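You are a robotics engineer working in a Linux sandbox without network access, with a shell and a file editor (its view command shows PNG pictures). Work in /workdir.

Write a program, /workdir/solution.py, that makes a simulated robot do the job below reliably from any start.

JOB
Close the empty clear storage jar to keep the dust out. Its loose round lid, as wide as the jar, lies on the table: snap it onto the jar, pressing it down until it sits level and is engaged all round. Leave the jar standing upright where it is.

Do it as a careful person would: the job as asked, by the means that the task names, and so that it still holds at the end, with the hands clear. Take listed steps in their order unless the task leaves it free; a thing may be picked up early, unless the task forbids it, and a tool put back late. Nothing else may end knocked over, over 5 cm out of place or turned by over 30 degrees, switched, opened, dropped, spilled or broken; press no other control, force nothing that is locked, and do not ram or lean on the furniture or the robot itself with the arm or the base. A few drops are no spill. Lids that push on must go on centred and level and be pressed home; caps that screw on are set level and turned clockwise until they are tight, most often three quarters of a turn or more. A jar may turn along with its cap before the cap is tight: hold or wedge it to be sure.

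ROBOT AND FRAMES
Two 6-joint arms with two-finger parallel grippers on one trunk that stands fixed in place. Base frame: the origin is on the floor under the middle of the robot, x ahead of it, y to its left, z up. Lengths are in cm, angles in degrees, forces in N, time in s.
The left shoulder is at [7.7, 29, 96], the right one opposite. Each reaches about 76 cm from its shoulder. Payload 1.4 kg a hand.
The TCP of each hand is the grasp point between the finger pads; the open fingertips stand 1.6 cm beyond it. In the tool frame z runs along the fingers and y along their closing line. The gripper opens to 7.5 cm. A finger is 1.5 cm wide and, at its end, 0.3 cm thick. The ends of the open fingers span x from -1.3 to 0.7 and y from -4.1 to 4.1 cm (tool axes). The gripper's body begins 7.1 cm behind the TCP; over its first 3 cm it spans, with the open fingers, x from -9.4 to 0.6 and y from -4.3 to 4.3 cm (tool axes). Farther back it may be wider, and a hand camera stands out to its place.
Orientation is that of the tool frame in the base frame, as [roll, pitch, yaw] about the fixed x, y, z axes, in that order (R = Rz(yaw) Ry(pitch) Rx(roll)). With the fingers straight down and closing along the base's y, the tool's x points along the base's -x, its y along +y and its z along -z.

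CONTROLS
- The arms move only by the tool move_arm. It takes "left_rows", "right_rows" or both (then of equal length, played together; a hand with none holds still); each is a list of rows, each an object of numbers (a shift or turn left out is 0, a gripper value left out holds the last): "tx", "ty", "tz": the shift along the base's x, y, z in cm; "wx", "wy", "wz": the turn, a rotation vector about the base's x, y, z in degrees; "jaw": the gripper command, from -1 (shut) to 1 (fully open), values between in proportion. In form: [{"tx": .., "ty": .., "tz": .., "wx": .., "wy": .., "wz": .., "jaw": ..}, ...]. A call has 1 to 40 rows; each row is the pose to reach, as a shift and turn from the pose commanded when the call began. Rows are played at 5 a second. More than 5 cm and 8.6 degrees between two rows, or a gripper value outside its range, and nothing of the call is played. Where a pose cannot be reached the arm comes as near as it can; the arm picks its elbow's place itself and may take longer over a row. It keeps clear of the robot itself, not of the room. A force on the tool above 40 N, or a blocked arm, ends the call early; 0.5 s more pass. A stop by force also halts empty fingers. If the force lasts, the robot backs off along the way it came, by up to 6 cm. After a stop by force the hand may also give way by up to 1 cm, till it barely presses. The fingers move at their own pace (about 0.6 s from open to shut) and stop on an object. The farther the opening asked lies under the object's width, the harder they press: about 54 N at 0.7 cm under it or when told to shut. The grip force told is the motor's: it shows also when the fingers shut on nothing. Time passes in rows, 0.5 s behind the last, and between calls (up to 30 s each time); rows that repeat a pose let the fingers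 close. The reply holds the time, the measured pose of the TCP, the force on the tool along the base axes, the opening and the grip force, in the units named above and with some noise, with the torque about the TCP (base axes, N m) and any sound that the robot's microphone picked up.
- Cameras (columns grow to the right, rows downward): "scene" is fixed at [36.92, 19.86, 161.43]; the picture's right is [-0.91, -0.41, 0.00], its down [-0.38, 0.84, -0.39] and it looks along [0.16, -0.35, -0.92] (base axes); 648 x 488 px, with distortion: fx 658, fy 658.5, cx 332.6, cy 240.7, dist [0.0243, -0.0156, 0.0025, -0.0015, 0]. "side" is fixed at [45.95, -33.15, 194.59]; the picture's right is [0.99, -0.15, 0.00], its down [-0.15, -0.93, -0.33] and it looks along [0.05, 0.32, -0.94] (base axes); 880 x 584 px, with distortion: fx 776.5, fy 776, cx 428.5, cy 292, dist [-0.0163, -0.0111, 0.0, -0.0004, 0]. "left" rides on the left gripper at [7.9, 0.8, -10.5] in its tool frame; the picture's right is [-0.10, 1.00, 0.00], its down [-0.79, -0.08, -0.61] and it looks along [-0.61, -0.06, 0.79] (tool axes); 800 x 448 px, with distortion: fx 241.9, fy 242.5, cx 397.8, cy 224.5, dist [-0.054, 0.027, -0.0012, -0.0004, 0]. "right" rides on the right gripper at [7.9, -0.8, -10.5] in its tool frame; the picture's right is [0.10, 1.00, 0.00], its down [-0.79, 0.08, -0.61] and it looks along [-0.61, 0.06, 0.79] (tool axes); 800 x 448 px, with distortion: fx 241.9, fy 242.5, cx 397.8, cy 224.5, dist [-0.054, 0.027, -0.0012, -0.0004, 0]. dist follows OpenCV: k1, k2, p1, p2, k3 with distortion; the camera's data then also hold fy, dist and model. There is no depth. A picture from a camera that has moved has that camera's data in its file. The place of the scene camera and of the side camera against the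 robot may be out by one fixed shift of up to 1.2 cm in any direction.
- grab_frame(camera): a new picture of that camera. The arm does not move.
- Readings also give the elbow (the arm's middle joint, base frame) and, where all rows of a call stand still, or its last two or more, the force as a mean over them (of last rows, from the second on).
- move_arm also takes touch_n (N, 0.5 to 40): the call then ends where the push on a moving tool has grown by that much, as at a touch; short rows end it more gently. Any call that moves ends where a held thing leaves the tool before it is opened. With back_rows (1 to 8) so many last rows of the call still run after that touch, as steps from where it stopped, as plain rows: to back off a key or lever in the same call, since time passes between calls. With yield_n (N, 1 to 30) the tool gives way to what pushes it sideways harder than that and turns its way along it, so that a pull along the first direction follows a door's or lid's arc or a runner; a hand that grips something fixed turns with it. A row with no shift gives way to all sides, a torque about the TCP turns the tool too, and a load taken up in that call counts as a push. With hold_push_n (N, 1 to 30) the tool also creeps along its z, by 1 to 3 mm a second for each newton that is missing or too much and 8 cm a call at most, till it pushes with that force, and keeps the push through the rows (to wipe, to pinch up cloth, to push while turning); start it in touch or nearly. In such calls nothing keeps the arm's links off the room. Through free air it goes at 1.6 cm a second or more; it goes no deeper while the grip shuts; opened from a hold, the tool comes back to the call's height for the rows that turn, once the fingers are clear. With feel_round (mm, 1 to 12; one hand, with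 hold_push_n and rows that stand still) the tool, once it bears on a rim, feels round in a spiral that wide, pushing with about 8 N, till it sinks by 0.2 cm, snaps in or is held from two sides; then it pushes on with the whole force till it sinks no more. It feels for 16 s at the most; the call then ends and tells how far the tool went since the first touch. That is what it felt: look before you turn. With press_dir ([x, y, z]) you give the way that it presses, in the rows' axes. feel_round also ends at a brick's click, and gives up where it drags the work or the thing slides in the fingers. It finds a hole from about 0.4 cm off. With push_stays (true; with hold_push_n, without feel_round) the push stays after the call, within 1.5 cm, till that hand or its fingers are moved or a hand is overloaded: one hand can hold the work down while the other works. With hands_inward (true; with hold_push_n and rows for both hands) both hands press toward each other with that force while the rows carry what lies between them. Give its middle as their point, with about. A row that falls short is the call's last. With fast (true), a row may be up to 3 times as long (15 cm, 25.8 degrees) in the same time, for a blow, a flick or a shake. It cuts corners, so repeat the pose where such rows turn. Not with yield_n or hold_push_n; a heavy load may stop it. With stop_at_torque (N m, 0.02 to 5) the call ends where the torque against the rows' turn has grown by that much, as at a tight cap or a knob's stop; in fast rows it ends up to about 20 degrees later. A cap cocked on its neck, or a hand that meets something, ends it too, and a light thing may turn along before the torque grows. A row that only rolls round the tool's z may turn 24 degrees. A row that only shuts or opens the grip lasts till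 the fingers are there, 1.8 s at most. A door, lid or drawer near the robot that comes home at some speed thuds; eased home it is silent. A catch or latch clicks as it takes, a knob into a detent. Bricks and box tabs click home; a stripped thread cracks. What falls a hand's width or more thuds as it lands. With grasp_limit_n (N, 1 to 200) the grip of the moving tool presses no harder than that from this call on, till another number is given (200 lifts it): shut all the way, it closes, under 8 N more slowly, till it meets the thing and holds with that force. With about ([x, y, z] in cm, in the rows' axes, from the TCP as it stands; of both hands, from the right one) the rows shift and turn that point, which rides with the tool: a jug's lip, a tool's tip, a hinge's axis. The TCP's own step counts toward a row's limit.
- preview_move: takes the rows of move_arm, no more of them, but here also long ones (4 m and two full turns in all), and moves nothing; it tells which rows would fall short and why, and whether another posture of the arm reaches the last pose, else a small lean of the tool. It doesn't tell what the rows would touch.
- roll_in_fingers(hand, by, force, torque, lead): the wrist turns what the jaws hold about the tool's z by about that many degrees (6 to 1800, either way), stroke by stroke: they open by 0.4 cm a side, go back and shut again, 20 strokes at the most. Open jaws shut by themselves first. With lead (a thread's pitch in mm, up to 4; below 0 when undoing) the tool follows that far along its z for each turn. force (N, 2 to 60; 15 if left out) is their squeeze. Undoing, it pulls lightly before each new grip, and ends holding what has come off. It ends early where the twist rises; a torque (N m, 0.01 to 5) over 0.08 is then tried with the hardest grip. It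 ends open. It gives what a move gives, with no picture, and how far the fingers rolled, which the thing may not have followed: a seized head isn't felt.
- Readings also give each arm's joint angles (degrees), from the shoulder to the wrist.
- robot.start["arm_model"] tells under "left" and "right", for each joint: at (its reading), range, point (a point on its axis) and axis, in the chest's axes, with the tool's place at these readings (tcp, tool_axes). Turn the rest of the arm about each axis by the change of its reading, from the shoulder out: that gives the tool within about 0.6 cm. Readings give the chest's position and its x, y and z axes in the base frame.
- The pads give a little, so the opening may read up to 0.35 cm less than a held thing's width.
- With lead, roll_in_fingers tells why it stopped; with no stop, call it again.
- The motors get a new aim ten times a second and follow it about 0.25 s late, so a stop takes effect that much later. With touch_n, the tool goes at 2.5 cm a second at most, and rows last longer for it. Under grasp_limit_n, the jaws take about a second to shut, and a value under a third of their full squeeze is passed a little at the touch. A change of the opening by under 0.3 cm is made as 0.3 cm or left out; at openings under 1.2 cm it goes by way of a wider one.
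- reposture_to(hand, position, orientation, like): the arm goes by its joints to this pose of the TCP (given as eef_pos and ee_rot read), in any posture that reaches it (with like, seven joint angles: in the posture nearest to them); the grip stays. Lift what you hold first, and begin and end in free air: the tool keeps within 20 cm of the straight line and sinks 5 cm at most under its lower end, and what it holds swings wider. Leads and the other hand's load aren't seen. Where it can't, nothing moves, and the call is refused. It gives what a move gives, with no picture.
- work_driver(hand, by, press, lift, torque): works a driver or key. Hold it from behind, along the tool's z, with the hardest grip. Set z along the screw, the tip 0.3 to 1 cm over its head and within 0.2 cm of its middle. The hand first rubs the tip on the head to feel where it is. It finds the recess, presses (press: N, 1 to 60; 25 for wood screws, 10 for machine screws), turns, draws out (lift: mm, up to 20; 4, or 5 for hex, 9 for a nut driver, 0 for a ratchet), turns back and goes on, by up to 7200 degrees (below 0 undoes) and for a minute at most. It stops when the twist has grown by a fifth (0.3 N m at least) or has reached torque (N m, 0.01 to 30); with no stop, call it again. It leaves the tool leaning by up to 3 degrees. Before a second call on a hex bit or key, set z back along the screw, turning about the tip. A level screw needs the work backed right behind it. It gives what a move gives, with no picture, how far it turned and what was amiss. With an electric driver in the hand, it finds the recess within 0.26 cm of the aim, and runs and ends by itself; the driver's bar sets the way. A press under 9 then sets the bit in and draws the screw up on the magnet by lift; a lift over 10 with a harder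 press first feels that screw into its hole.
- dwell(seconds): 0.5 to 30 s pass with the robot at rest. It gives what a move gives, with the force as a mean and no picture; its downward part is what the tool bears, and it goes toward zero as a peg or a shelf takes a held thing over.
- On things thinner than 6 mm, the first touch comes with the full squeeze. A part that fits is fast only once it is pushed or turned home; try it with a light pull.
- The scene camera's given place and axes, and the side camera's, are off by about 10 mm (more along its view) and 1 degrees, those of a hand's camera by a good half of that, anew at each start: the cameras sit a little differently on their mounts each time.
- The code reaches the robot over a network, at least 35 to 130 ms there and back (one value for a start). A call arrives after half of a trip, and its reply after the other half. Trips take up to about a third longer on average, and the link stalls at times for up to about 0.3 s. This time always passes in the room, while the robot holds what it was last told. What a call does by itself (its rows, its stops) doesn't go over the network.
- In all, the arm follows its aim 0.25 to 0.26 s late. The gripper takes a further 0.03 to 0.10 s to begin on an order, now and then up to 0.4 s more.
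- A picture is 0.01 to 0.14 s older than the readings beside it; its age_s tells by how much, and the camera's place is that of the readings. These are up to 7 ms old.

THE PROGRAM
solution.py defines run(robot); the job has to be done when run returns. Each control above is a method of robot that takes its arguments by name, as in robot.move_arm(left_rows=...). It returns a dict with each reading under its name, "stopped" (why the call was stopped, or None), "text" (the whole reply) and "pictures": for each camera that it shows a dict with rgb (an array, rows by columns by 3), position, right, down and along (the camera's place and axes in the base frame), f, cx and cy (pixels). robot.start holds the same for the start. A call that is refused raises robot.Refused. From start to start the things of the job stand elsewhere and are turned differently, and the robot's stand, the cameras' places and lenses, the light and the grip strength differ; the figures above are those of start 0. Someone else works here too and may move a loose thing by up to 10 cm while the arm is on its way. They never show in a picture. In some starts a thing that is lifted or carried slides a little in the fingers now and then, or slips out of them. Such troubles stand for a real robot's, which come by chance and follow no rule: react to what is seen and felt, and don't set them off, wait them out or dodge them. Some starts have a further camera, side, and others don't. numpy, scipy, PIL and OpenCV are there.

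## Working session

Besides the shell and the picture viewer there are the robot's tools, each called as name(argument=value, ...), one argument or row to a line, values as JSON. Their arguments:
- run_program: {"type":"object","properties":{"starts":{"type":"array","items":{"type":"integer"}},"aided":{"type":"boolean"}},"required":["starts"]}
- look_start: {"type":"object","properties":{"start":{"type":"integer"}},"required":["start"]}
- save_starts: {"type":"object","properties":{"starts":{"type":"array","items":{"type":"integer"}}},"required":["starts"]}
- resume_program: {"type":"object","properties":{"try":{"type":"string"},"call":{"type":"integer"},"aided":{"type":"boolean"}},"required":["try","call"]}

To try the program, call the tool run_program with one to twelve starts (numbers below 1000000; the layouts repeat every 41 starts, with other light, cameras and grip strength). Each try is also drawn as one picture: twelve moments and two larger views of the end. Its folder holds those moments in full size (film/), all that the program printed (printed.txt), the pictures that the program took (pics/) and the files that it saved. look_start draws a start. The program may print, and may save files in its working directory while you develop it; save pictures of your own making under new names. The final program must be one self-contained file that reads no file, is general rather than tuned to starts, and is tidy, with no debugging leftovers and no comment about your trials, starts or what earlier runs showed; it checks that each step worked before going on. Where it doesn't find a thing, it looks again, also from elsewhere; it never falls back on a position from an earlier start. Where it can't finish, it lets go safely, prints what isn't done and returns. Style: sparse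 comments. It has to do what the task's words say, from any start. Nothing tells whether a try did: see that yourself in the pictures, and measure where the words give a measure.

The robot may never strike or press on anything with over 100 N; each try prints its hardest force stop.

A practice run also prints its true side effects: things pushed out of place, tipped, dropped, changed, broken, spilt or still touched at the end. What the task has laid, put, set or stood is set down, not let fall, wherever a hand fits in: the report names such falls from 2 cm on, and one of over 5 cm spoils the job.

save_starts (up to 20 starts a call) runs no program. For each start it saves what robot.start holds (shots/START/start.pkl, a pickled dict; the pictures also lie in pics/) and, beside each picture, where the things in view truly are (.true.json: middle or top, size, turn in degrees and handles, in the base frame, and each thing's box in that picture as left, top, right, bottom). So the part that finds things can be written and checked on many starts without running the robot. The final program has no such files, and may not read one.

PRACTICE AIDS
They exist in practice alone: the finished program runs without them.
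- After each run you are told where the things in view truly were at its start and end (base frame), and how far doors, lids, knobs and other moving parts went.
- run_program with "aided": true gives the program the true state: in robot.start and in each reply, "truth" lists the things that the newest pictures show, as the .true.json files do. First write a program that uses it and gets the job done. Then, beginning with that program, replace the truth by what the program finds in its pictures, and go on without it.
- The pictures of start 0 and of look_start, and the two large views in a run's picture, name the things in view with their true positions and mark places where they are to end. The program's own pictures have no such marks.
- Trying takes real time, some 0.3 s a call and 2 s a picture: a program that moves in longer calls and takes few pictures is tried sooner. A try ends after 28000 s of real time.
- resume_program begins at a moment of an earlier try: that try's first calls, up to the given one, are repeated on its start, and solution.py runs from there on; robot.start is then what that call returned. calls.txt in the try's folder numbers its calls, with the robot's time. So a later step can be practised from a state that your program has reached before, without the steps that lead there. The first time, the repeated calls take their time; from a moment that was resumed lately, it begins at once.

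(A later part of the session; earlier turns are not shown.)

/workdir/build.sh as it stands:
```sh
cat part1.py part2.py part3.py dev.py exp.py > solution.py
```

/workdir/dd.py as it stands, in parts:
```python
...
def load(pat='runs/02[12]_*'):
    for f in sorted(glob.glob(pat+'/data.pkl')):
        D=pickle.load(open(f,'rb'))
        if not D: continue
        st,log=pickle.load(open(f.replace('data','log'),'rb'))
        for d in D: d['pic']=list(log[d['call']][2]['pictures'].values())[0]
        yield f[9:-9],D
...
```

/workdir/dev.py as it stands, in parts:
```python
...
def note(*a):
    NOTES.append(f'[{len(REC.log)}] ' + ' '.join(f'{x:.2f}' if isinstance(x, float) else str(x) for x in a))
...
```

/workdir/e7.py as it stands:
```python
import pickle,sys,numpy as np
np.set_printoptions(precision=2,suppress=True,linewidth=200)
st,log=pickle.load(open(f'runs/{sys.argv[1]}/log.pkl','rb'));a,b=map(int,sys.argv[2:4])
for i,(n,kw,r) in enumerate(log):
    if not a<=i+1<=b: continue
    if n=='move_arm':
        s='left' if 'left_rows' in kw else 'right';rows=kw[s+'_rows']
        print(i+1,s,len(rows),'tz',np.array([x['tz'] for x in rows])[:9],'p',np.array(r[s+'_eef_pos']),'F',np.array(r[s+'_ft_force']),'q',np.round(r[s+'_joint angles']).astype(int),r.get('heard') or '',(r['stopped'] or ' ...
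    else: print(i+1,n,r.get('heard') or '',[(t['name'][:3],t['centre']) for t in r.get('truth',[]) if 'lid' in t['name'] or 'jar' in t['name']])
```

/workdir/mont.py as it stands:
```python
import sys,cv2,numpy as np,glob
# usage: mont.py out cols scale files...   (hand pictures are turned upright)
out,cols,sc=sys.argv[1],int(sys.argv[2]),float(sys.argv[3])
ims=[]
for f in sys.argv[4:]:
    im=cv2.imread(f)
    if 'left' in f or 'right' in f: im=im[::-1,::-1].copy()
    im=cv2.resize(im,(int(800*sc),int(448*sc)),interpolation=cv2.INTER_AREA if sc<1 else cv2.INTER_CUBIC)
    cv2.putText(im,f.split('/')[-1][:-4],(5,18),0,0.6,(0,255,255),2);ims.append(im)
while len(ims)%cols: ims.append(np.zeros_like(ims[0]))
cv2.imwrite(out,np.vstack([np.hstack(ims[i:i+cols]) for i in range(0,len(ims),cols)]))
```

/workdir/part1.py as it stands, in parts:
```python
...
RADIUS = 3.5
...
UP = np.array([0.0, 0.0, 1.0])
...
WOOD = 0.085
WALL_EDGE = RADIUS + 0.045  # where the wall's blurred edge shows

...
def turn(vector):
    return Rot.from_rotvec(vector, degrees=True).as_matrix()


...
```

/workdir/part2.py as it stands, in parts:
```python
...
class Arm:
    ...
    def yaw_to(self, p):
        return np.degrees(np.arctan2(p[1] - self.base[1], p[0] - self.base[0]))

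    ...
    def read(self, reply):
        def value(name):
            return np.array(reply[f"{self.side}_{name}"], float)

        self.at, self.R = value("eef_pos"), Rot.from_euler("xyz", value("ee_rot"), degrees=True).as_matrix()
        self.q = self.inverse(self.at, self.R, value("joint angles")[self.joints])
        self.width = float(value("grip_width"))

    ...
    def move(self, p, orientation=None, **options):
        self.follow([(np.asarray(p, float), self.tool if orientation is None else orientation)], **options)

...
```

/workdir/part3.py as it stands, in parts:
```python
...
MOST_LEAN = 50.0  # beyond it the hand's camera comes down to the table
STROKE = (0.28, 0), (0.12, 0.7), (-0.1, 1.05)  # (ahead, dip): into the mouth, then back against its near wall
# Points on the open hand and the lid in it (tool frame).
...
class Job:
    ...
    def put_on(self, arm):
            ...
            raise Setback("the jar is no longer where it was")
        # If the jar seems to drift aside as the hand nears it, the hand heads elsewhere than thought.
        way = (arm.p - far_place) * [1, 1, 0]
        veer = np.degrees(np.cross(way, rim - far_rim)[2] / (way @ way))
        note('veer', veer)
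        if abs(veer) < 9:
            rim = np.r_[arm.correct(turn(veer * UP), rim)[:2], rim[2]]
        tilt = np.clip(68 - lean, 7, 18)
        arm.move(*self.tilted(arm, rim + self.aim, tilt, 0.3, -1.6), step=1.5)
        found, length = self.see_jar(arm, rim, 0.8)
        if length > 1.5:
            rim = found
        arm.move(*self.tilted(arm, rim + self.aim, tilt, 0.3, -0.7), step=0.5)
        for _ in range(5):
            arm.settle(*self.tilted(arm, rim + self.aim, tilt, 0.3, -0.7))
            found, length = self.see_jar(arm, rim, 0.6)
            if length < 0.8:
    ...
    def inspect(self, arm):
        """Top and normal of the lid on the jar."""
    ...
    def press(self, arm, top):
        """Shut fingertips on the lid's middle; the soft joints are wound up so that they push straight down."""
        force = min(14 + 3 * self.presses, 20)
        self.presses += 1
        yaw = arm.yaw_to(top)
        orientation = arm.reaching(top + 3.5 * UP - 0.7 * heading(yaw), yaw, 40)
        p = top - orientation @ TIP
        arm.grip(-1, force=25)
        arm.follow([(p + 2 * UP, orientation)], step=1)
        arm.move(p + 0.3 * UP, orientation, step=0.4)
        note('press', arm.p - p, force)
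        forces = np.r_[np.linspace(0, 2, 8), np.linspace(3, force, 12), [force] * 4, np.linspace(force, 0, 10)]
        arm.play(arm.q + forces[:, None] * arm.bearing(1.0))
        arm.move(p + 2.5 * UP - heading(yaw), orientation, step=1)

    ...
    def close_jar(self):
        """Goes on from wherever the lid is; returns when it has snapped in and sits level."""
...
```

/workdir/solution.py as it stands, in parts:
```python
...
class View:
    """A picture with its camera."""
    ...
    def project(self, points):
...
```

run_program(
  starts=[7,30,16,39,33,26,38,14],
  aided=true,
)

```text
start 7: the program ran to its end; ended at 82 s after 57 calls; force stops 0; side effects: none; picture: runs/024_start7/film.png
truly, at the start (base frame, cm): glass storage jar middle [57.5, 11.2, 79.7], turned -164.0 degrees; lid middle [64.0, -10.0, 74.9], turned -90.0 degrees
truly, at the end (base frame, cm): glass storage jar middle [57.5, 11.2, 79.7], turned -164.0 degrees; lid middle [57.6, 11.2, 85.8], turned -73.0 degrees
truly, parts that move: temperature dial turns from 0 (shut) to 270 (open) degrees: 0 at the start, 0 to 0 on the way, 0 at the end
The lid is snapped on and sits level.
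[22]    check err [-0.17  0.1   0.41] tilt 10.43 10 lean 46.93
[22] veer 2.84
[24]    check err [-0.13  0.    0.39] tilt 16.98 17 lean 54.04
[29]    check err [-0.2   0.05  0.42] tilt 17.55 17 lean 54.47
[33]    check err [-0.16  0.03  0.36] tilt 17.50 17 lean 54.49
[37]    check err [-0.07 -0.07  0.37] tilt 17.98 18 lean 55.07
[41]    check err [-0.23  0.05  0.39] tilt 17.13 17 lean 54.20
[43]    check err [-0.06 -0.02  0.4 ] tilt 18.08 18 lean 54.99
[49] inspect [0.01 0.1  0.4 ] [ 0.34 -1.03] 0.93
[52] HEARD snap
[52] press [0.19 0.17 0.47] 14
[56] inspect [-0.05  0.07  0.36] [ 0.58 -0.9 ] 0.96

start 30: the program ran to its end; ended at 98 s after 71 calls; force stops 0; side effects: none; picture: runs/024_start30/film.png
truly, at the start (base frame, cm): glass storage jar middle [53.9, 13.5, 79.7], turned -13.0 degrees; lid middle [59.0, -5.0, 74.9], turned -90.0 degrees
truly, at the end (base frame, cm): glass storage jar middle [54.2, 13.7, 79.7], turned -14.0 degrees; lid middle [54.2, 13.7, 85.8], turned -78.0 degrees
truly, parts that move: temperature dial turns from 0 (shut) to 270 (open) degrees: 0 at the start, 0 to 0 on the way, 0 at the end
Setback: the lid lay askew.
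The lid is snapped on and sits level.
[20]    check err [-0.19  0.05  0.22] tilt 10.63 11 lean 46.94
[20] veer -0.56
[22]    check err [-0.14  0.04  0.23] tilt 17.50 17 lean 53.50
[27]    check err [-0.17 -0.01  0.16] tilt 18.01 18 lean 54.24
[33] inspect [0.13 0.02 0.49] [-6.98 -8.47] 0.93
[41] SETBACK the lid lay askew
[50]    check err [-0.18  0.02 -0.14] tilt 14.78 15 lean 46.83
[50] veer 0.38
[52]    check err [-0.18  0.05 -0.05] tilt 17.98 18 lean 49.96
[57]    check err [-0.21  0.06 -0.12] tilt 17.86 18 lean 49.89
[63] inspect [-0.14 -0.07 -0.04] [ 0.06 -0.32] 0.96
[66] HEARD snap
[66] press [0.14 0.08 0.46] 14
[70] inspect [-0.06  0.1   0.05] [ 0.02 -0.34] 0.97

start 16: the program ran to its end; ended at 64 s after 41 calls; force stops 0; side effects: none; picture: runs/024_start16/film.png
truly, at the start (base frame, cm): glass storage jar middle [72.0, 10.0, 79.7], turned -3.0 degrees; lid middle [59.0, -5.0, 74.9], turned -90.0 degrees
truly, at the end (base frame, cm): glass storage jar middle [72.0, 10.0, 79.7], turned -3.0 degrees
truly, parts that move: temperature dial turns from 0 (shut) to 270 (open) degrees: 0 at the start, 0 to 0 on the way, 0 at the end; meter range dial turns from 0 (shut) to 180 (open) degrees: 0 at the start, 0 to 0 on the way, 0 at the end
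The lid is snapped on and sits level.
[21]    check err [-0.24  0.02 -0.02] tilt 8.90 9 lean 50.85
[21] veer 1.19
[23]    check err [-0.07 -0.04  0.06] tilt 17.60 18 lean 59.56
[27]    check err [-0.08 -0.05  0.03] tilt 17.79 18 lean 59.74
[33] inspect [ 0.01 -0.01 -0.03] [-0.33 -0.39] 0.81
[36] press [ 0.04 -0.07  0.37] 14
[37] HEARD snap
[40] inspect [-0.08 -0.08 -0.02] [-0.46 -0.39] 0.84

start 39: the program ran to its end; ended at 94 s after 66 calls; force stops 0; side effects: none; picture: runs/024_start39/film.png
truly, at the start (base frame, cm): glass storage jar middle [68.6, 3.6, 79.7], turned 21.0 degrees; lid middle [64.0, -10.0, 74.9], turned -90.0 degrees
truly, at the end (base frame, cm): glass storage jar middle [68.6, 3.6, 79.7], turned 21.0 degrees
truly, parts that move: temperature dial turns from 0 (shut) to 270 (open) degrees: 0 at the start, 0 to 0 on the way, 0 at the end; meter range dial turns from 0 (shut) to 180 (open) degrees: 0 at the start, 0 to 0 on the way, 0 at the end
The lid is snapped on and sits level.
[45]    check err [-0.24 -0.25 -0.11] tilt 4.72 5 lean 50.02
[45] veer -5.30
[47]    check err [-0.18  0.05 -0.08] tilt 17.90 18 lean 63.12
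[52]    check err [-0.09  0.03 -0.09] tilt 17.59 17 lean 62.90
[58] inspect [ 0.12 -0.14 -0.16] [-0.59 -0.09] 0.87
[61] press [0.05 0.15 0.49] 14
[62] HEARD snap
[65] inspect [ 0.03 -0.04 -0.23] [-0.6   0.08] 0.82

start 33: the program ran to its end; ended at 96 s after 62 calls; force stops 0; side effects: none; picture: runs/024_start33/film.png
truly, at the start (base frame, cm): glass storage jar middle [75.1, 6.1, 79.7], turned 22.0 degrees; lid middle [64.0, -10.0, 74.9], turned -90.0 degrees
truly, at the end (base frame, cm): glass storage jar middle [75.1, 6.1, 79.7], turned 22.0 degrees
truly, parts that move: temperature dial turns from 0 (shut) to 270 (open) degrees: 0 at the start, 0 to 0 on the way, 0 at the end; meter range dial turns from 0 (shut) to 180 (open) degrees: 0 at the start, 0 to 0 on the way, 0 at the end
The lid is snapped on and sits level.
[41]    check err [-0.22 -0.13  0.06] tilt 8.91 9 lean 55.67
[41] veer -2.91
[43]    check err [-0.08  0.05  0.02] tilt 19.19 18 lean 64.70
[48]    check err [-0.08  0.02  0.08] tilt 18.32 17 lean 63.89
[54] inspect [-0.07  0.03 -0.02] [-0.6 -0.4] 0.77
[57] press [ 0.06 -0.    0.36] 14
[58] HEARD snap
[61] inspect [-0.15  0.05 -0.08] [-0.66  1.05] 0.85

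start 26: the program ran to its end; ended at 63 s after 41 calls; force stops 0; side effects: none; picture: runs/024_start26/film.png
truly, at the start (base frame, cm): glass storage jar middle [68.6, 7.6, 79.7], turned 154.0 degrees
truly, at the end (base frame, cm): glass storage jar middle [68.6, 7.6, 79.7], turned 154.0 degrees
truly, parts that move: temperature dial turns from 0 (shut) to 270 (open) degrees: 0 at the start, 0 to 0 on the way, 0 at the end; soldering station switch turns from 0 (shut) to 24 (open) degrees: -0 at the start, -0 to -0 on the way, -0 at the end
The lid is snapped on and sits level.
[20]    check err [-0.06 -0.01  0.17] tilt 7.34 8 lean 59.29
[20] veer 0.56
[22]    check err [-0.03 -0.02  0.39] tilt 17.15 17 lean 68.88
[27]    check err [ 0.04 -0.04  0.27] tilt 17.76 18 lean 69.37
[33] inspect [-0.08 -0.01  0.24] [-0.7  -0.81] 0.90
[36] press [-0.06  0.07  0.36] 14
[37] HEARD snap
[40] inspect [0.09 0.05 0.02] [-0.46 -0.69] 0.92

start 38: the program ran to its end; ended at 93 s after 61 calls; force stops 0; side effects: none; picture: runs/024_start38/film.png
truly, at the start (base frame, cm): glass storage jar middle [76.6, 12.4, 79.7], turned -177.0 degrees
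truly, at the end (base frame, cm): glass storage jar middle [76.7, 12.4, 79.7], turned -177.0 degrees
truly, parts that move: temperature dial turns from 0 (shut) to 270 (open) degrees: 0 at the start, 0 to 0 on the way, 0 at the end; volume shaft turns from 0 (shut) to 300 (open) degrees: 0 at the start, 0 to 0 on the way, 0 at the end; meter range dial turns from 0 (shut) to 180 (open) degrees: 0 at the start, 0 to 0 on the way, 0 at the end
The lid is snapped on and sits level.
[40]    check err [-0.05  0.15 -0.05] tilt 7.02 7 lean 56.72
[40] veer 4.11
[42]    check err [-0.11 -0.08 -0.09] tilt 17.70 18 lean 67.25
[47]    check err [-0.07 -0.05 -0.09] tilt 17.80 18 lean 67.38
[53] inspect [ 0.02 -0.04 -0.13] [-0.98 -0.59] 0.92
[56] press [0.02 0.02 0.36] 14
[57] HEARD snap
[60] inspect [-0.01  0.09 -0.23] [-0.56 -0.04] 0.85

start 14: the program ran to its end; ended at 93 s after 63 calls; force stops 0; side effects: none; picture: runs/024_start14/film.png
truly, at the start (base frame, cm): glass storage jar middle [71.3, 21.2, 79.7], turned 147.0 degrees; lid middle [64.0, -10.0, 74.9], turned -90.0 degrees
truly, at the end (base frame, cm): glass storage jar middle [71.3, 21.2, 79.7], turned 147.0 degrees
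truly, parts that move: temperature dial turns from 0 (shut) to 270 (open) degrees: 0 at the start, 0 to 0 on the way, 0 at the end; volume shaft turns from 0 (shut) to 300 (open) degrees: 0 at the start, 0 to 0 on the way, 0 at the end
The lid is snapped on and sits level.
[42]    check err [-0.08 -0.19 -0.11] tilt 3.47 4 lean 47.71
[42] veer -5.77
[44]    check err [-0.03 -0.02 -0.1 ] tilt 18.12 18 lean 62.22
[49]    check err [-0.   -0.01 -0.02] tilt 17.82 18 lean 61.92
[55] inspect [ 0.01 -0.21 -0.1 ] [ 0.07 -0.11] 0.92
[58] press [-0.02  0.04  0.45] 14
[59] HEARD snap
[62] inspect [ 0.14  0.01 -0.24] [-0.23  0.23] 0.91
```

```bash
cd /workdir && tail -8 runs/024_start16/calls.txt | cut -c1-120; wc -l runs/024_start16/calls.txt; cat > exp.py <<'EOF'
RESUME = ('024_start16', 40)
SHOW = ('HEARD', 'STOP', 'Traceback', 'inspect', 'SETBACK', 'press', ' T ', 'extra')
def main(robot):
    J = Job(robot); J.close_jar(); arm = J.closer
    for d, n in (((0, 0), 2), ((2, 0), 0), ((-2, 0), 0), ((0, 2), 0), ((0, -2), 0), ((0, 0), 2)):
        top, normal = J.inspect(arm); J.presses = n; note('extra', d)
        J.press(arm, top + turn([0, 0, arm.yaw_to(top)]) @ [*d, 0])
    J.inspect(arm)
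EOF
sh build.sh
```

```text
34 45.5 s move_arm
35 47.5 s move_arm
36 49.4 s move_arm
37 56.9 s move_arm
38 58.5 s move_arm
39 60.2 s move_arm
40 60.3 s grab_frame
41 64.3 s move_arm
41 runs/024_start16/calls.txt
```

resume_program(
  try="024_start16",
  call=40,
  aided=true,
)

```text
start 16: the program ran to its end; ended at 171 s after 44 calls; force stops 0; side effects: none; picture: runs/025_start16/film.png
truly, at the start (base frame, cm): glass storage jar middle [72.0, 10.0, 79.7], turned -3.0 degrees; lid middle [59.0, -5.0, 74.9], turned -90.0 degrees
truly, at the end (base frame, cm): glass storage jar middle [72.0, 10.0, 79.7], turned -3.0 degrees; lid middle [72.1, 10.0, 85.8], turned -75.0 degrees; turret board middle [83.0, 7.5, 74.9], turned -96.0 degrees; circuit board middle [82.5, -3.5, 74.8], turned -86.0 degrees; yellow-violet-red power resistor middle [89.5, -6.0, 74.8], turned -90.0 degrees; brown-black-orange power resistor middle [91.1, -6.0, 74.8], turned -88.0 degrees; solder reel middle [80.3, -15.7, 75.5], turned -90.0 degrees; axial capacitor middle [93.7, -7.5, 74.9], turned -90.0 degrees; glass fuse middle [89.2, -12.8, 74.7], turned -90.0 degrees; parts tray middle [93.5, -8.0, 74.9], turned -90.0 degrees; glass fuse middle [91.0, -12.8, 74.7], turned -90.0 degrees; meter range dial middle [103.3, 7.5, 79.1], turned to 0.0 degrees (shut 0.0, open 180.0); axial capacitor middle [96.3, -7.5, 74.9], turned -90.0 degrees; component meter middle [103.5, 7.5, 76.6], turned -90.0 degrees; orange-white-red resistor middle [85.7, 42.7, 74.2], turned -62.0 degrees; brown-black-brown resistor middle [86.6, 43.3, 74.2], turned -60.0 degrees
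truly, parts that move: temperature dial turns from 0 (shut) to 270 (open) degrees: 0 at the start, 0 to 0 on the way, 0 at the end; meter range dial turns from 0 (shut) to 180 (open) degrees: 0 at the start, 0 to 0 on the way, 0 at the end
[29]    T held lid-rim [-0.2   0.    1.35] tilt 19 jar [72.0, 10.0, 79.7] 0
[33] inspect [ 0.01 -0.01 -0.03] [-0.33 -0.39] 0.81
[33]    T  lid-rim [0.1  0.   0.35] tilt 0 jar [72.0, 10.0, 79.7] 0
[36] press [ 0.04 -0.07  0.37] 14
[37] HEARD snap
[40] inspect [-0.08 -0.08 -0.02] [-0.46 -0.39] 0.84
[40]    T  lid-rim [0.   0.   0.35] tilt 0 jar [72.0, 10.0, 79.7] 0
[42] inspect [-0.   -0.03 -0.08] [-0.29 -0.27] 0.76
[42]    T  lid-rim [0.   0.   0.35] tilt 0 jar [72.0, 10.0, 79.7] 0
[42] extra (0, 0)
[45] press [ 0.14 -0.08  0.63] 20
[49] inspect [ 0.01 -0.08 -0.08] [-0.28 -0.31] 0.81
[49]    T  lid-rim [0.   0.   0.35] tilt 0 jar [72.0, 10.0, 79.7] 0
[49] extra (2, 0)
[52] press [0.19 0.02 0.8 ] 14
[56] inspect [-0.05  0.   -0.  ] [-0.29 -0.36] 0.81
[56]    T  lid-rim [0.   0.   0.35] tilt 0 jar [72.0, 10.0, 79.7] 0
[56] extra (-2, 0)
[59] press [ 0.03 -0.07  0.55] 14
[63] inspect [ 0.01  0.12 -0.02] [-0.18 -0.46] 0.80
[63]    T  lid-rim [0.   0.   0.35] tilt 0 jar [72.0, 10.0, 79.7] 0
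[63] extra (0, 2)
[66] press [ 0.1  -0.01  0.29] 14
[70] inspect [ 0.02 -0.09 -0.02] [-0.45 -0.35] 0.85
[70]    T  lid-rim [0.1  0.   0.35] tilt 0 jar [72.0, 10.0, 79.7] 0
[70] extra (0, -2)
[73] press [-0.02  0.12  0.59] 14
[77] inspect [ 0.02  0.2  -0.03] [-0.41 -0.32] 0.82
[77]    T  lid-rim [0.1  0.   0.35] tilt 0 jar [72.0, 10.0, 79.7] 0
[77] extra (0, 0)
[80] press [-0.04  0.09  0.46] 20
[84] inspect [ 0.02 -0.15 -0.07] [-0.21 -0.18] 0.81
[84]    T  lid-rim [0.1  0.   0.35] tilt 0 jar [72.0, 10.0, 79.7] 0
```

```bash
cd /workdir && python - <<'EOF'
def rep(a,b,n=1):
    global s
    assert s.count(a)==n,(a,s.count(a));s=s.replace(a,b)
s=open('part1.py').read()
rep('WALL_EDGE = RADIUS + 0.045','WALL_EDGE = RADIUS + 0.022')
open('part1.py','w').write(s)
s=open('part3.py').read()
rep('STROKE = (0.28, 0), (0.12, 0.7), (-0.1, 1.05)','STROKE = (0.24, 0), (0.1, 0.7), (-0.1, 1.05)')
rep('tilt, 0.3, -','tilt, 0.24, -',4)
rep('arm.move(p + 0.3 * UP, orientation, step=0.4)','arm.move(p + 0.7 * UP, orientation, step=0.3)')
open('part3.py','w').write(s)
EOF
cat > exp.py <<'EOF'
RESUME = ()
SHOW = ('STOP', 'Traceback', 'inspect', 'SETBACK')
main = close
EOF
sh build.sh
```

```text
(no output)
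```

run_program(
  starts=[41,46,50,53,60,61,66,68,69,70,73,75],
  aided=true,
)

```text
start 41: the program ran to its end; ended at 99 s after 71 calls; force stops 0; side effects: none; picture: runs/026_start41/film.png
truly, at the start (base frame, cm): glass storage jar middle [61.3, 12.6, 79.7], turned 163.0 degrees; lid middle [64.0, -15.0, 74.9], turned -90.0 degrees
truly, at the end (base frame, cm): glass storage jar middle [61.3, 12.6, 79.7], turned 163.0 degrees; lid middle [61.3, 12.6, 85.7], turned -61.0 degrees
truly, parts that move: temperature dial turns from 0 (shut) to 270 (open) degrees: 0 at the start, 0 to 0 on the way, 0 at the end; volume shaft turns from 0 (shut) to 300 (open) degrees: 0 at the start, 0 to 0 on the way, 0 at the end
The lid is snapped on and sits level.
[63] inspect [ 0.14 -0.07 -0.29] [0.66 0.55] 0.83
[70] inspect [-0.08  0.07 -0.34] [0.72 0.52] 0.91

start 46: the program ran to its end; ended at 69 s after 48 calls; force stops 0; side effects: none; picture: runs/026_start46/film.png
truly, at the start (base frame, cm): glass storage jar middle [64.6, 13.2, 79.7], turned -55.0 degrees; lid middle [59.0, -5.0, 74.9], turned -90.0 degrees
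truly, at the end (base frame, cm): glass storage jar middle [64.7, 13.2, 79.7], turned -55.0 degrees; lid middle [64.6, 13.2, 85.8], turned -73.0 degrees
truly, parts that move: temperature dial turns from 0 (shut) to 270 (open) degrees: 0 at the start, 0 to 0 on the way, 0 at the end; meter range dial turns from 0 (shut) to 180 (open) degrees: 0 at the start, 0 to 0 on the way, 0 at the end
The lid is snapped on and sits level.
[40] inspect [-0.   -0.17 -0.24] [ 0.45 -0.45] 0.88
[47] inspect [-0.05  0.01 -0.26] [ 0.33 -0.4 ] 0.88

start 50: the program ran to its end; ended at 97 s after 63 calls; force stops 0; side effects: none; picture: runs/026_start50/film.png
truly, at the start (base frame, cm): glass storage jar middle [69.3, 13.7, 79.7], turned -53.0 degrees; lid middle [64.0, -15.0, 74.9], turned -90.0 degrees
truly, at the end (base frame, cm): glass storage jar middle [69.4, 13.7, 79.7], turned -53.0 degrees; lid middle [69.4, 13.7, 85.8], turned -61.0 degrees
truly, parts that move: volume shaft turns from 0 (shut) to 300 (open) degrees: 0 at the start, 0 to 0 on the way, 0 at the end
The lid is snapped on and sits level.
[55] inspect [ 0.    0.01 -0.2 ] [ 0.42 -0.01] 0.96
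[62] inspect [ 0.11  0.05 -0.21] [ 0.19 -0.14] 0.89

start 53: the program ran to its end; ended at 96 s after 63 calls; force stops 0; side effects: none; picture: runs/026_start53/film.png
truly, at the start (base frame, cm): glass storage jar middle [73.8, 20.4, 79.7], turned 86.0 degrees
truly, at the end (base frame, cm): glass storage jar middle [74.1, 20.3, 79.7], turned 86.0 degrees; lid middle [74.1, 20.3, 85.8], turned -62.0 degrees
truly, parts that move: temperature dial turns from 0 (shut) to 270 (open) degrees: 0 at the start, 0 to 0 on the way, 0 at the end; volume shaft turns from 0 (shut) to 300 (open) degrees: 0 at the start, 0 to 0 on the way, 0 at the end
The lid is snapped on and sits level.
[53] inspect [0. 0. 0.] [0. 0.] 0.00
[55] inspect [-0.84  0.14 -1.86] [ 2.73 -0.32] 0.93
[62] inspect [ 2.12 -0.42  0.18] [ 0.52 -0.22] 0.89

start 60: the program ran to its end; ended at 65 s after 41 calls; force stops 0; side effects: none; picture: runs/026_start60/film.png
truly, at the start (base frame, cm): glass storage jar middle [68.3, 15.5, 79.7], turned -67.0 degrees
truly, at the end (base frame, cm): glass storage jar middle [68.3, 15.5, 79.7], turned -67.0 degrees; lid middle [68.3, 15.5, 85.8], turned -70.0 degrees
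truly, parts that move: soldering station switch turns from 0 (shut) to 24 (open) degrees: -0 at the start, -0 to -0 on the way, -0 at the end; meter range dial turns from 0 (shut) to 180 (open) degrees: 0 at the start, 0 to 0 on the way, 0 at the end
The lid is snapped on and sits level.
[33] inspect [-0.01  0.03 -0.19] [-0.01 -0.45] 0.91
[40] inspect [-0.02 -0.1  -0.18] [ 0.03 -0.54] 0.89

start 61: the program ran to its end; ended at 102 s after 72 calls; force stops 0; side effects: none; picture: runs/026_start61/film.png
truly, at the start (base frame, cm): glass storage jar middle [66.8, 10.9, 79.7], turned -18.0 degrees; lid middle [69.0, -10.0, 74.9], turned -90.0 degrees
truly, at the end (base frame, cm): glass storage jar middle [66.8, 10.9, 79.7], turned -18.0 degrees; lid middle [66.8, 10.9, 85.8], turned -94.0 degrees
truly, parts that move: temperature dial turns from 0 (shut) to 270 (open) degrees: 0 at the start, 0 to 0 on the way, 0 at the end
The lid is snapped on and sits level.
[64] inspect [-0.08 -0.05 -0.11] [ 0.33 -0.22] 0.90
[71] inspect [ 0.05 -0.07 -0.2 ] [ 0.24 -0.15] 0.88

start 66: the program ran to its end; ended at 88 s after 59 calls; force stops 0; side effects: none; picture: runs/026_start66/film.png
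truly, at the start (base frame, cm): glass storage jar middle [73.1, 20.4, 79.7], turned 0.0 degrees
truly, at the end (base frame, cm): glass storage jar middle [73.2, 20.4, 79.7], turned 0.0 degrees
truly, parts that move: temperature dial turns from 0 (shut) to 270 (open) degrees: 0 at the start, 0 to 0 on the way, 0 at the end; volume shaft turns from 0 (shut) to 300 (open) degrees: 0 at the start, 0 to 0 on the way, 0 at the end
The lid is snapped on and sits level.
[51] inspect [ 0.35 -0.18 -0.14] [0.1  0.14] 0.96
[58] inspect [ 0.05 -0.11 -0.07] [0.09 0.05] 0.92

start 68: the program ran to its end; ended at 95 s after 60 calls; force stops 0; side effects: none; picture: runs/026_start68/film.png
truly, at the start (base frame, cm): glass storage jar middle [69.1, 16.0, 79.7], turned 111.0 degrees
truly, at the end (base frame, cm): glass storage jar middle [69.2, 16.0, 79.7], turned 111.0 degrees; lid middle [69.2, 16.0, 85.8], turned -60.0 degrees
truly, parts that move: temperature dial turns from 0 (shut) to 270 (open) degrees: 0 at the start, 0 to 0 on the way, 0 at the end; volume shaft turns from 0 (shut) to 300 (open) degrees: 0 at the start, 0 to 0 on the way, 0 at the end
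The lid is snapped on and sits level.
[52] inspect [ 0.1   0.02 -0.14] [ 0.18 -0.56] 0.91
[59] inspect [ 0.08 -0.06 -0.14] [-0.05 -0.39] 0.94

start 69: the program ran to its end; ended at 214 s after 156 calls; force stops 0; side effects: jar/cap on the floor; picture: runs/026_start69/film.png
truly, at the start (base frame, cm): glass storage jar middle [69.3, 24.6, 79.7], turned 83.0 degrees
truly, at the end (base frame, cm): glass storage jar middle [69.3, 24.6, 79.7], turned 83.0 degrees
truly, parts that move: temperature dial turns from 0 (shut) to 270 (open) degrees: 0 at the start, 0 to 0 on the way, 0 at the end
Setback: the lid is not seen lying flat where it was.
Setback: the lid is not found.
Setback: the lid is not found.
Setback: the lid is not found.
Setback: the lid is not found.
Setback: the lid is not found.
Setback: the lid is not found.
Setback: the lid is not found.
Setback: the lid is not found.
Not done: the jar is not closed, as the lid is not found.
[21] SETBACK the lid is not seen lying flat where it was
[38] SETBACK the lid is not found
[54] SETBACK the lid is not found
[70] SETBACK the lid is not found
[86] SETBACK the lid is not found
[102] SETBACK the lid is not found
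[118] SETBACK the lid is not found
[134] SETBACK the lid is not found
[150] SETBACK the lid is not found

start 70: the program ran to its end; ended at 147 s after 100 calls; force stops 0; side effects: none; picture: runs/026_start70/film.png
truly, at the start (base frame, cm): glass storage jar middle [60.4, 16.0, 79.7], turned 111.0 degrees; lid middle [64.0, -10.0, 74.9], turned -90.0 degrees
truly, at the end (base frame, cm): glass storage jar middle [60.4, 16.0, 79.7], turned 111.0 degrees
Setback: there is no way to the lid.
Setback: there is no way to the lid.
Setback: there is no way to the lid.
Setback: there is no way to the lid.
Setback: there is no way to the lid.
Setback: there is no way to the lid.
Setback: there is no way to the lid.
Setback: there is no way to the lid.
Setback: there is no way to the lid.
Not done: the jar is not closed, as there is no way to the lid.
[5] SETBACK there is no way to the lid
[16] SETBACK there is no way to the lid
[27] SETBACK there is no way to the lid
[38] SETBACK there is no way to the lid
[49] SETBACK there is no way to the lid
[60] SETBACK there is no way to the lid
[71] SETBACK there is no way to the lid
[82] SETBACK there is no way to the lid
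[93] SETBACK there is no way to the lid

start 73: the program ran to its end; ended at 66 s after 42 calls; force stops 0; side effects: none; picture: runs/026_start73/film.png
truly, at the start (base frame, cm): glass storage jar middle [67.8, 24.6, 79.7], turned 173.0 degrees; lid middle [59.0, -5.0, 74.9], turned -90.0 degrees
truly, at the end (base frame, cm): glass storage jar middle [67.8, 24.6, 79.7], turned 172.0 degrees; lid middle [67.7, 24.6, 85.8], turned -62.0 degrees
truly, parts that move: temperature dial turns from 0 (shut) to 270 (open) degrees: 0 at the start, 0 to 0 on the way, 0 at the end; volume shaft turns from 0 (shut) to 300 (open) degrees: 0 at the start, 0 to 0 on the way, 0 at the end
The lid is snapped on and sits level.
[34] inspect [ 0.1   0.04 -0.31] [ 0.02 -1.06] 0.94
[41] inspect [-0.06 -0.06 -0.31] [-0.   -1.21] 0.94

start 75: the program ran to its end; ended at 92 s after 62 calls; force stops 0; side effects: none; picture: runs/026_start75/film.png
truly, at the start (base frame, cm): glass storage jar middle [62.3, 24.1, 79.7], turned -15.0 degrees; lid middle [64.0, -10.0, 74.9], turned -90.0 degrees
truly, at the end (base frame, cm): glass storage jar middle [62.4, 24.1, 79.7], turned -15.0 degrees; lid middle [62.4, 24.1, 85.7], turned -62.0 degrees
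truly, parts that move: temperature dial turns from 0 (shut) to 270 (open) degrees: 0 at the start, 0 to 0 on the way, 0 at the end; volume shaft turns from 0 (shut) to 300 (open) degrees: 0 at the start, 0 to 0 on the way, 0 at the end
The lid is snapped on and sits level.
[54] inspect [ 0.12 -0.09 -0.34] [ 0.55 -0.46] 0.89
[61] inspect [-0.    0.2  -0.46] [ 0.82 -0.19] 0.92
```

```bash
cd /workdir && head -24 runs/026_start69/notes.txt | cut -c1-160; python e7.py 026_start69 10 24 | cut -c1-230; head -14 runs/026_start70/notes.txt | cut -c1-160; ls runs/026_start69/pics/*.png | head -18 | xargs -n1 basename | tr '\n' ' '
```

```text
[2]    lid [ 72.14 -11.45  71.71] 0.85
[2]    jar [70.4 23.7 74. ] 0.85
[2]    lid [ 71.26 -13.8   74.64] 0.73
[2]    jar [70.9 23.1 74. ] 0.79
[2] survey [ 70.64 -11.95  75.78] [70.65 23.4  74.  ]
[2] routes [(4.0, 'left', (array([ 52.64, -14.  ,  75.78]), 36))]
[4] calibrate right [ 0.59 -0.03 -0.01] 1.36
[4] see_lid right [70.61 -9.86 75.2 ] [-0.05  0.01  1.  ] 0.83
[4] jar from lid [70.15 25.7  72.64] 0.61 [70.65 23.4  74.  ]
[6] see_lid right [68.5  -9.59 75.45] [ 0.02 -0.02  1.  ] 0.97
[8] see_lid right [68.93 -9.61 75.72] [-0.01 -0.    1.  ] 0.89
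[10] see_lid right [68.68 -9.6  75.59] [0.01 0.   1.  ] 0.76
[12] at grasp [-0.06 -0.07 -0.07] lean 44.50 skew [ 0.01  1.28 -0.58]
[13] width 6.86
[15] held [-0.12  0.02  0.5 ] [-0.69  0.   -0.72] 0.71
[17] held [-0.12  0.03  0.53] [-0.68 -0.   -0.74] 0.81
[18] set down [-0.5  -0.13 -0.76]
[19] HEARD thud, thud
[21] see_lid right [ 52.22 -14.03  75.94] [0.03 0.03 1.  ] 0.19
[21] SETBACK the lid is not seen lying flat where it was
[30]    lid [66.    5.   75.78] 0.00
[30]    jar [70.4 23.7 74. ] 0.88
[30]    lid [66.    5.   75.78] 0.00
[30]    jar [70.9 23.1 74. ] 0.79
10 grab_frame  [('gla', [69.3, 24.6, 79.7]), ('lid', [69.0, -10.0, 74.9])]
11 right 5 tz [-1.45 -1.94 -2.44 -2.44 -1.48] p [69.31 -9.54 76.87] F [-3.3 -1.7  0.9] q [18 76  0 40 17 90  0]  
12 right 3 tz [-0.52 -0.52  0.  ] p [69.03 -9.55 76.4 ] F [-6.6 -2.9  0.8] q [18 76  0 41 17 90  0]  
13 right 6 tz [-0.07 -0.07 -0.07 -0.07 -0.07 -0.07] p [69.05 -9.59 76.44] F [-0.9 -0.3  0.4] q [18 76  0 41 17 90  0]  
14 right 6 tz [1.75 2.49 3.18 3.86 3.86 3.04] p [ 67.87 -10.06  78.83] F [10.2  3.3 -1.8] q [18 70  0 49 17 90  0]  
15 grab_frame  [('gla', [69.3, 24.6, 79.7]), ('lid', [67.8, -10.4, 77.2])]
16 right 8 tz [ 0.3   0.27  0.24  0.2   0.17  0.14  0.14 -0.57] p [ 52.61 -14.06  78.67] F [-2.  -2.7  0.4] q [ 19  37   0 113 -15  90   1]  
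17 grab_frame  [('gla', [69.3, 24.6, 79.7]), ('lid', [52.7, -14.4, 77.3])]
18 right 7 tz [-1.28 -1.8  -2.33 -2.85 -3.37 -3.37 -2.78] p [ 52.17 -14.16  75.62] F [-3.9 -2.  -0.9] q [ 19  42   0 113 -18  90   0]  
19 right 4 tz [-0.47 -0.47 -0.47 -0.47] p [ 52.13 -14.21  75.57] F [ 1.3  0.4 -0.6] q [ 19  42   0 113 -17  90   0] thud, thud 
20 right 6 tz [1.28 2.03 2.77 3.52 3.52 2.95] p [ 50.97 -14.62  78.53] F [-3.3 -1.8  1.5] q [ 19  35   0 116 -14  90   0]  
21 grab_frame  [('gla', [69.3, 24.6, 79.7])]
22 right 2 tz [-0.01 -0.01] p [ 50.97 -14.6   78.57] F [ 3.7  1.2 -0.4] q [ 19  35   0 116 -14  90   0]  
23 right 4 tz [0.01 0.01 0.01 0.01] p [ 50.96 -14.6   78.54] F [ 0.8 -0.5 -0.2] q [ 19  35   0 116 -14  90   0]  
24 right 13 tz [ 3.7   7.17 10.35 13.54 14.42 15.93 17.13 18.32 19.52] p [ 30.45 -30.18 100.01] F [-3.7 -0.3 -2.8] q [  0  -7   0 106  70  90   0]  
[2]    lid [ 67.46 -10.28  70.32] 0.55
[2]    jar [60.5 17.  74. ] 0.82
[2]    lid [59.4  -5.71 73.56] 0.86
[2]    jar [56.2 20.8 74. ] 0.61
[2] survey [60.26 -6.11 75.78] [58.35 18.9  74.  ]
[2] routes [(16.5, 'right', None), (0.0, 'left', None)]
[5] calibrate left [ 0.03 -0.54  0.26] 1.18
[5] see_lid left [ 65.02 -10.89  75.84] [-0.02  0.04  1.  ] 0.90
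[5] jar from lid [59.45 16.7  73.09] 0.70 [58.35 18.9  74.  ]
[5] SETBACK there is no way to the lid
[14]    lid [65.06 -9.64 74.63] 0.74
[14]    jar [60.4 16.7 74. ] 0.80
[14]    lid [59.28 -5.64 73.26] 0.94
[14]    jar [56.1 20.8 74. ] 0.63
000_left.png 000_right.png 000_scene.png 000_side.png 001_side.png 002_scene.png 005_right.png 007_right.png 009_right.png 012_right.png 018_right.png 020_right.png 025_right.png 034_side.png 036_scene.png 037_side.png 038_scene.png 040_right.png 
```

View /workdir/runs/026_start69/film.png

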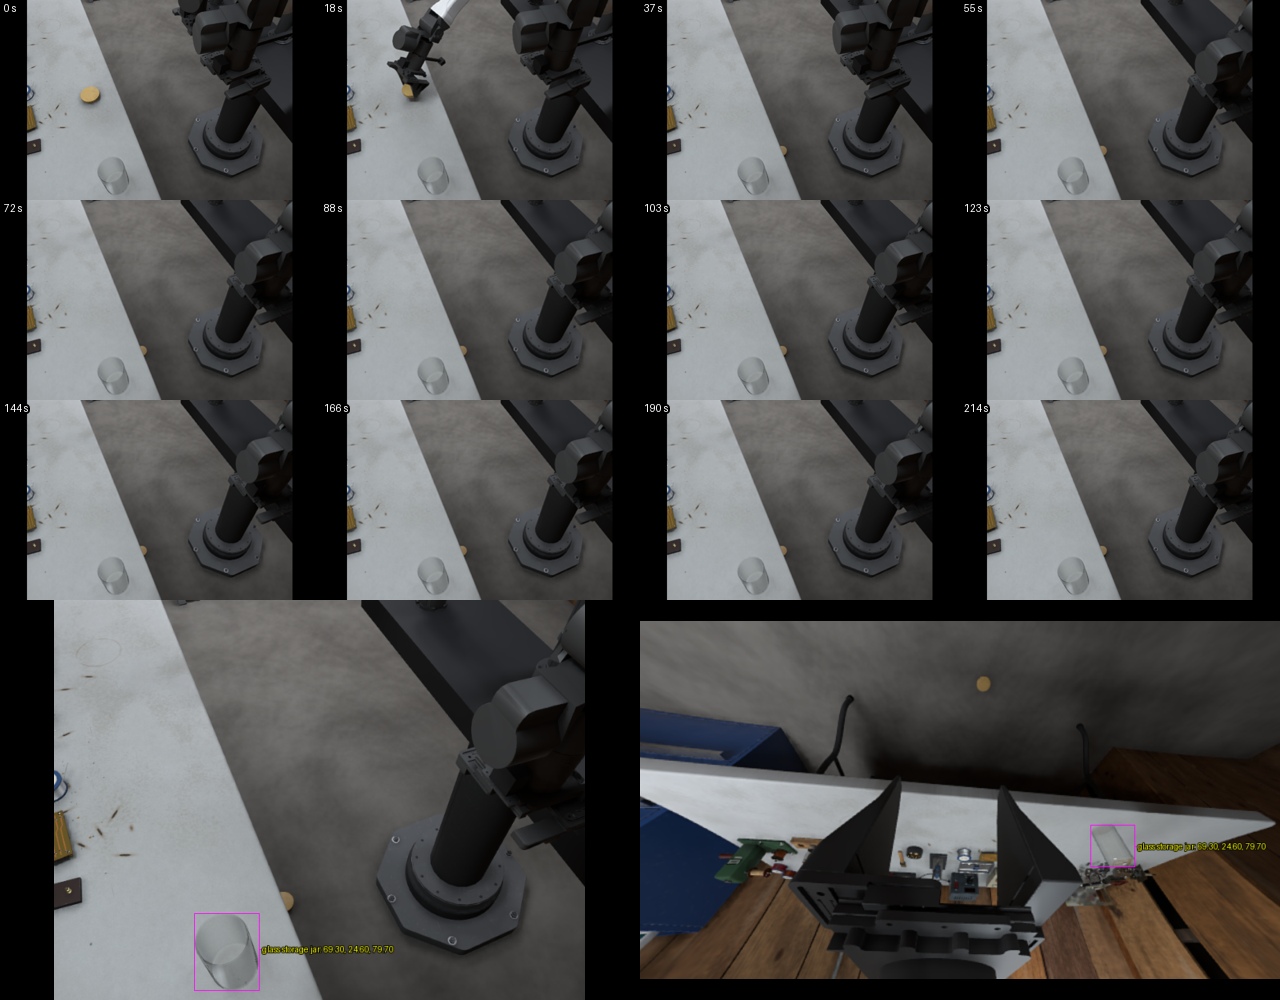

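```bash
cd /workdir && cat > e10.py <<'EOF'
import pickle,types,sys,cv2,numpy as np
import solution as S
S.note=lambda *a:None
ims=[]
for run in sys.argv[1:]:
    st=pickle.load(open(f'runs/{run}/log.pkl','rb'))[0]
    for n in ('side','scene'):
        if n not in st['pictures']: continue
        v=S.View(st['pictures'][n]);im=v.rgb[...,::-1].astype(np.uint8).copy()
        m=im.copy();m[v.bare>0]=m[v.bare>0]*[1,.6,1]
        for t in st['truth']:
            if t['name'] in('lid','glass storage jar'): cv2.circle(im,tuple(v.project(np.array(t['centre'])).astype(int).tolist()),3,(0,0,255),-1)
        ims.append(np.vstack([cv2.resize(x,(400,280),interpolation=cv2.INTER_AREA) for x in (im,m)]));print(run,n,v.pos,v.table)
cv2.imwrite('m.png',np.hstack(ims))
EOF
python e10.py 026_start69 026_start70
```

```text
026_start69 side [  9.83  -0.06 195.03] [170. 175. 177.]
026_start69 scene [ 67.22  51.04 150.2 ] [168. 174. 173.]
026_start70 side [ 21.67   5.82 157.33] [144. 150. 150.]
026_start70 scene [100.06 -24.82 178.9 ] [145. 160. 164.]
```

View /workdir/m.png

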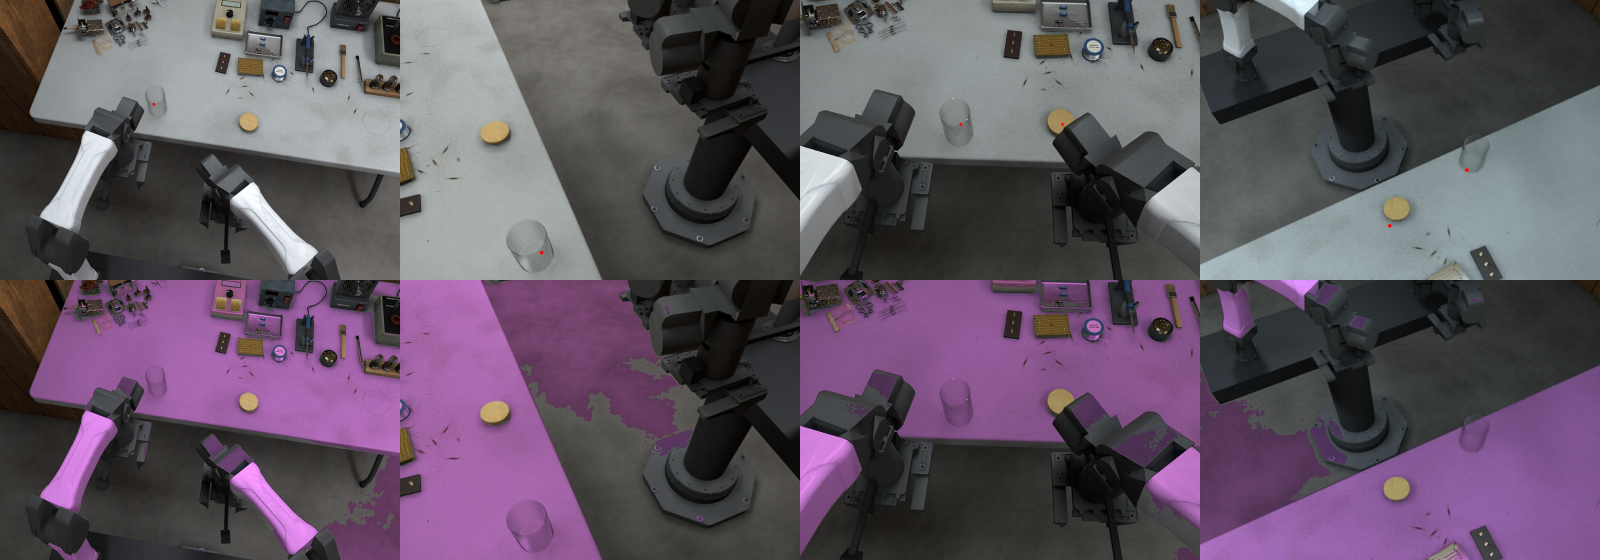

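```bash
cd /workdir && tail -16 runs/026_start53/notes.txt | cut -c1-160; python e7.py 026_start53 47 62 | cut -c1-200; python e8.py '02[46]_*'; ls runs/026_start53/pics/*.png | tail -5 | xargs python mont.py m.png 3 0.66
```

```text
[40] veer 0.69
[42] held [-0.2  -0.03  0.69] [-0.67  0.01 -0.74] 0.84
[42] see_jar [71.79 20.66 85.77] 5.30
[42]    check err [ 0.03 -0.    0.01] tilt 17.60 18 lean 59.47
[47] held [-0.13 -0.01  0.65] [-0.66  0.01 -0.75] 0.79
[47] see_jar [71.78 20.59 85.77] 5.60
[47]    check err [ 0.07  0.03 -0.04] tilt 18.52 18 lean 59.75
[49]    T held lid-rim [-0.4   0.1   1.15] tilt 18 jar [73.9, 20.4, 79.7] 0
[53] inspect [0. 0. 0.] [0. 0.] 0.00
[53]    T  lid-rim [0.1  0.   0.35] tilt 0 jar [73.8, 20.4, 79.7] 0
[55] inspect [-0.84  0.14 -1.86] [ 2.73 -0.32] 0.93
[55]    T  lid-rim [0.1  0.   0.35] tilt 0 jar [73.8, 20.4, 79.7] 0
[57] HEARD snap
[58] press [ 1.09 -0.18  2.22] 14
[62] inspect [ 2.12 -0.42  0.18] [ 0.52 -0.22] 0.89
[62]    T  lid-rim [0.   0.   0.35] tilt 0 jar [74.1, 20.3, 79.7] 0
47 grab_frame  [('gla', [73.8, 20.4, 79.7]), ('lid', [73.5, 20.5, 88.0])]
48 left 10 tz [-1.18 -1.41 -1.64 -2.09 -2.32 -2.55 -0.57 -0.75 -0.75] p [72.43 20.55 90.42] F [ 5.3 -0.5  1.4] q [  8  52   0  71 -10  89  -1]  
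49 grab_frame  [('gla', [73.9, 20.4, 79.7]), ('lid', [73.5, 20.5, 86.6])]
50 left 4 tz [0.36 0.36 0.36 0.36] p [72.41 20.51 90.43] F [-0.2  0.4 -1. ] q [  8  52   0  71 -10  89  -1]  
51 left 6 tz [1.28 1.78 2.28 2.77 2.77 1.99] p [71.46 20.6  92.48] F [-2.6  0.  -0.3] q [ 8 48  0 74 -9 89 -1]  
52 left 9 tz [-0.82 -0.73 -0.64 -0.55 -0.46 -0.38 -0.29 -0.29  0.64] p [69.66 20.79 93.25] F [-10.5   0.8  -2.7] q [ 8 59  0 38 36 89 -1]  
53 grab_frame  [('gla', [73.8, 20.4, 79.7]), ('lid', [73.9, 20.4, 85.8])]
54 left 7 tz [1.65 2.3  2.95 3.6  4.12 4.12 3.41] p [65.  21.5 98.1] F [ 4.9 -0.4  4.2] q [ 8 42  0 57 34 89 -1]  
55 grab_frame  [('gla', [73.8, 20.4, 79.7]), ('lid', [73.9, 20.4, 85.8])]
56 left 6 tz [1.5 1.5 1.5 1.5 1.5 1.5] p [64.76 21.47 97.7 ] F [-5.7 -0.3 -3.4] q [ 8 42  0 57 34 89 -1]  
57 left 13 tz [-1.66 -2.34 -3.01 -3.68 -4.35 -5.02 -5.69 -6.37 -7.04] p [73.52 20.34 93.3 ] F [-14.    2.5   0. ] q [ 8 64  0 33 27 89 -1] snap 
58 left 17 tz [ 1.39  1.11  0.83  0.56  0.28  0.   -0.28 -0.55 -0.83] p [73.66 20.26 90.8 ] F [-5.5  0.9  0.7] q [ 8 64  0 38 22 89 -1]  
59 left 34 tz [ 1.67  1.36  1.05  0.74  0.43  0.12 -0.19 -0.49 -1.55] p [73.54 20.21 91.25] F [-14.3   3.   -1.3] q [ 8 64  0 38 22 89 -1]  
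60 left 4 tz [1.12 0.94 0.94 0.13] p [71.65 20.62 90.88] F [ 6.8 -1.1  0.5] q [ 8 61  0 42 25 89 -1]  
61 left 5 tz [1.81 2.5  1.13 1.13 2.05] p [69.08 20.79 93.12] F [14.2 -1.5  2.3] q [ 8 60  0 35 40 89 -1]  
62 grab_frame  [('gla', [74.1, 20.3, 79.7]), ('lid', [74.1, 20.3, 85.8])]
026_start53 57 dev [ 0.83 -0.09  2.87] q0 [42. 57. 34.] cmd [65.8 33.7 28.8] got [63.9 33.4 26.8] 13 []
026_start53 58 dev [ 0.97 -0.17  1.67] q0 [64. 34. 27.] cmd [65.4 37.3 25.5] got [64.5 37.6 22.4] 17 []
0 25 0 
25 28 0 
28 32 6 [0.45 1.04 1.37]
32 40 96 [0.31 0.64 2.99]
40 60 335 [0.23 0.54 1.71]
60 180 430 [0.19 0.42 0.9 ]
```

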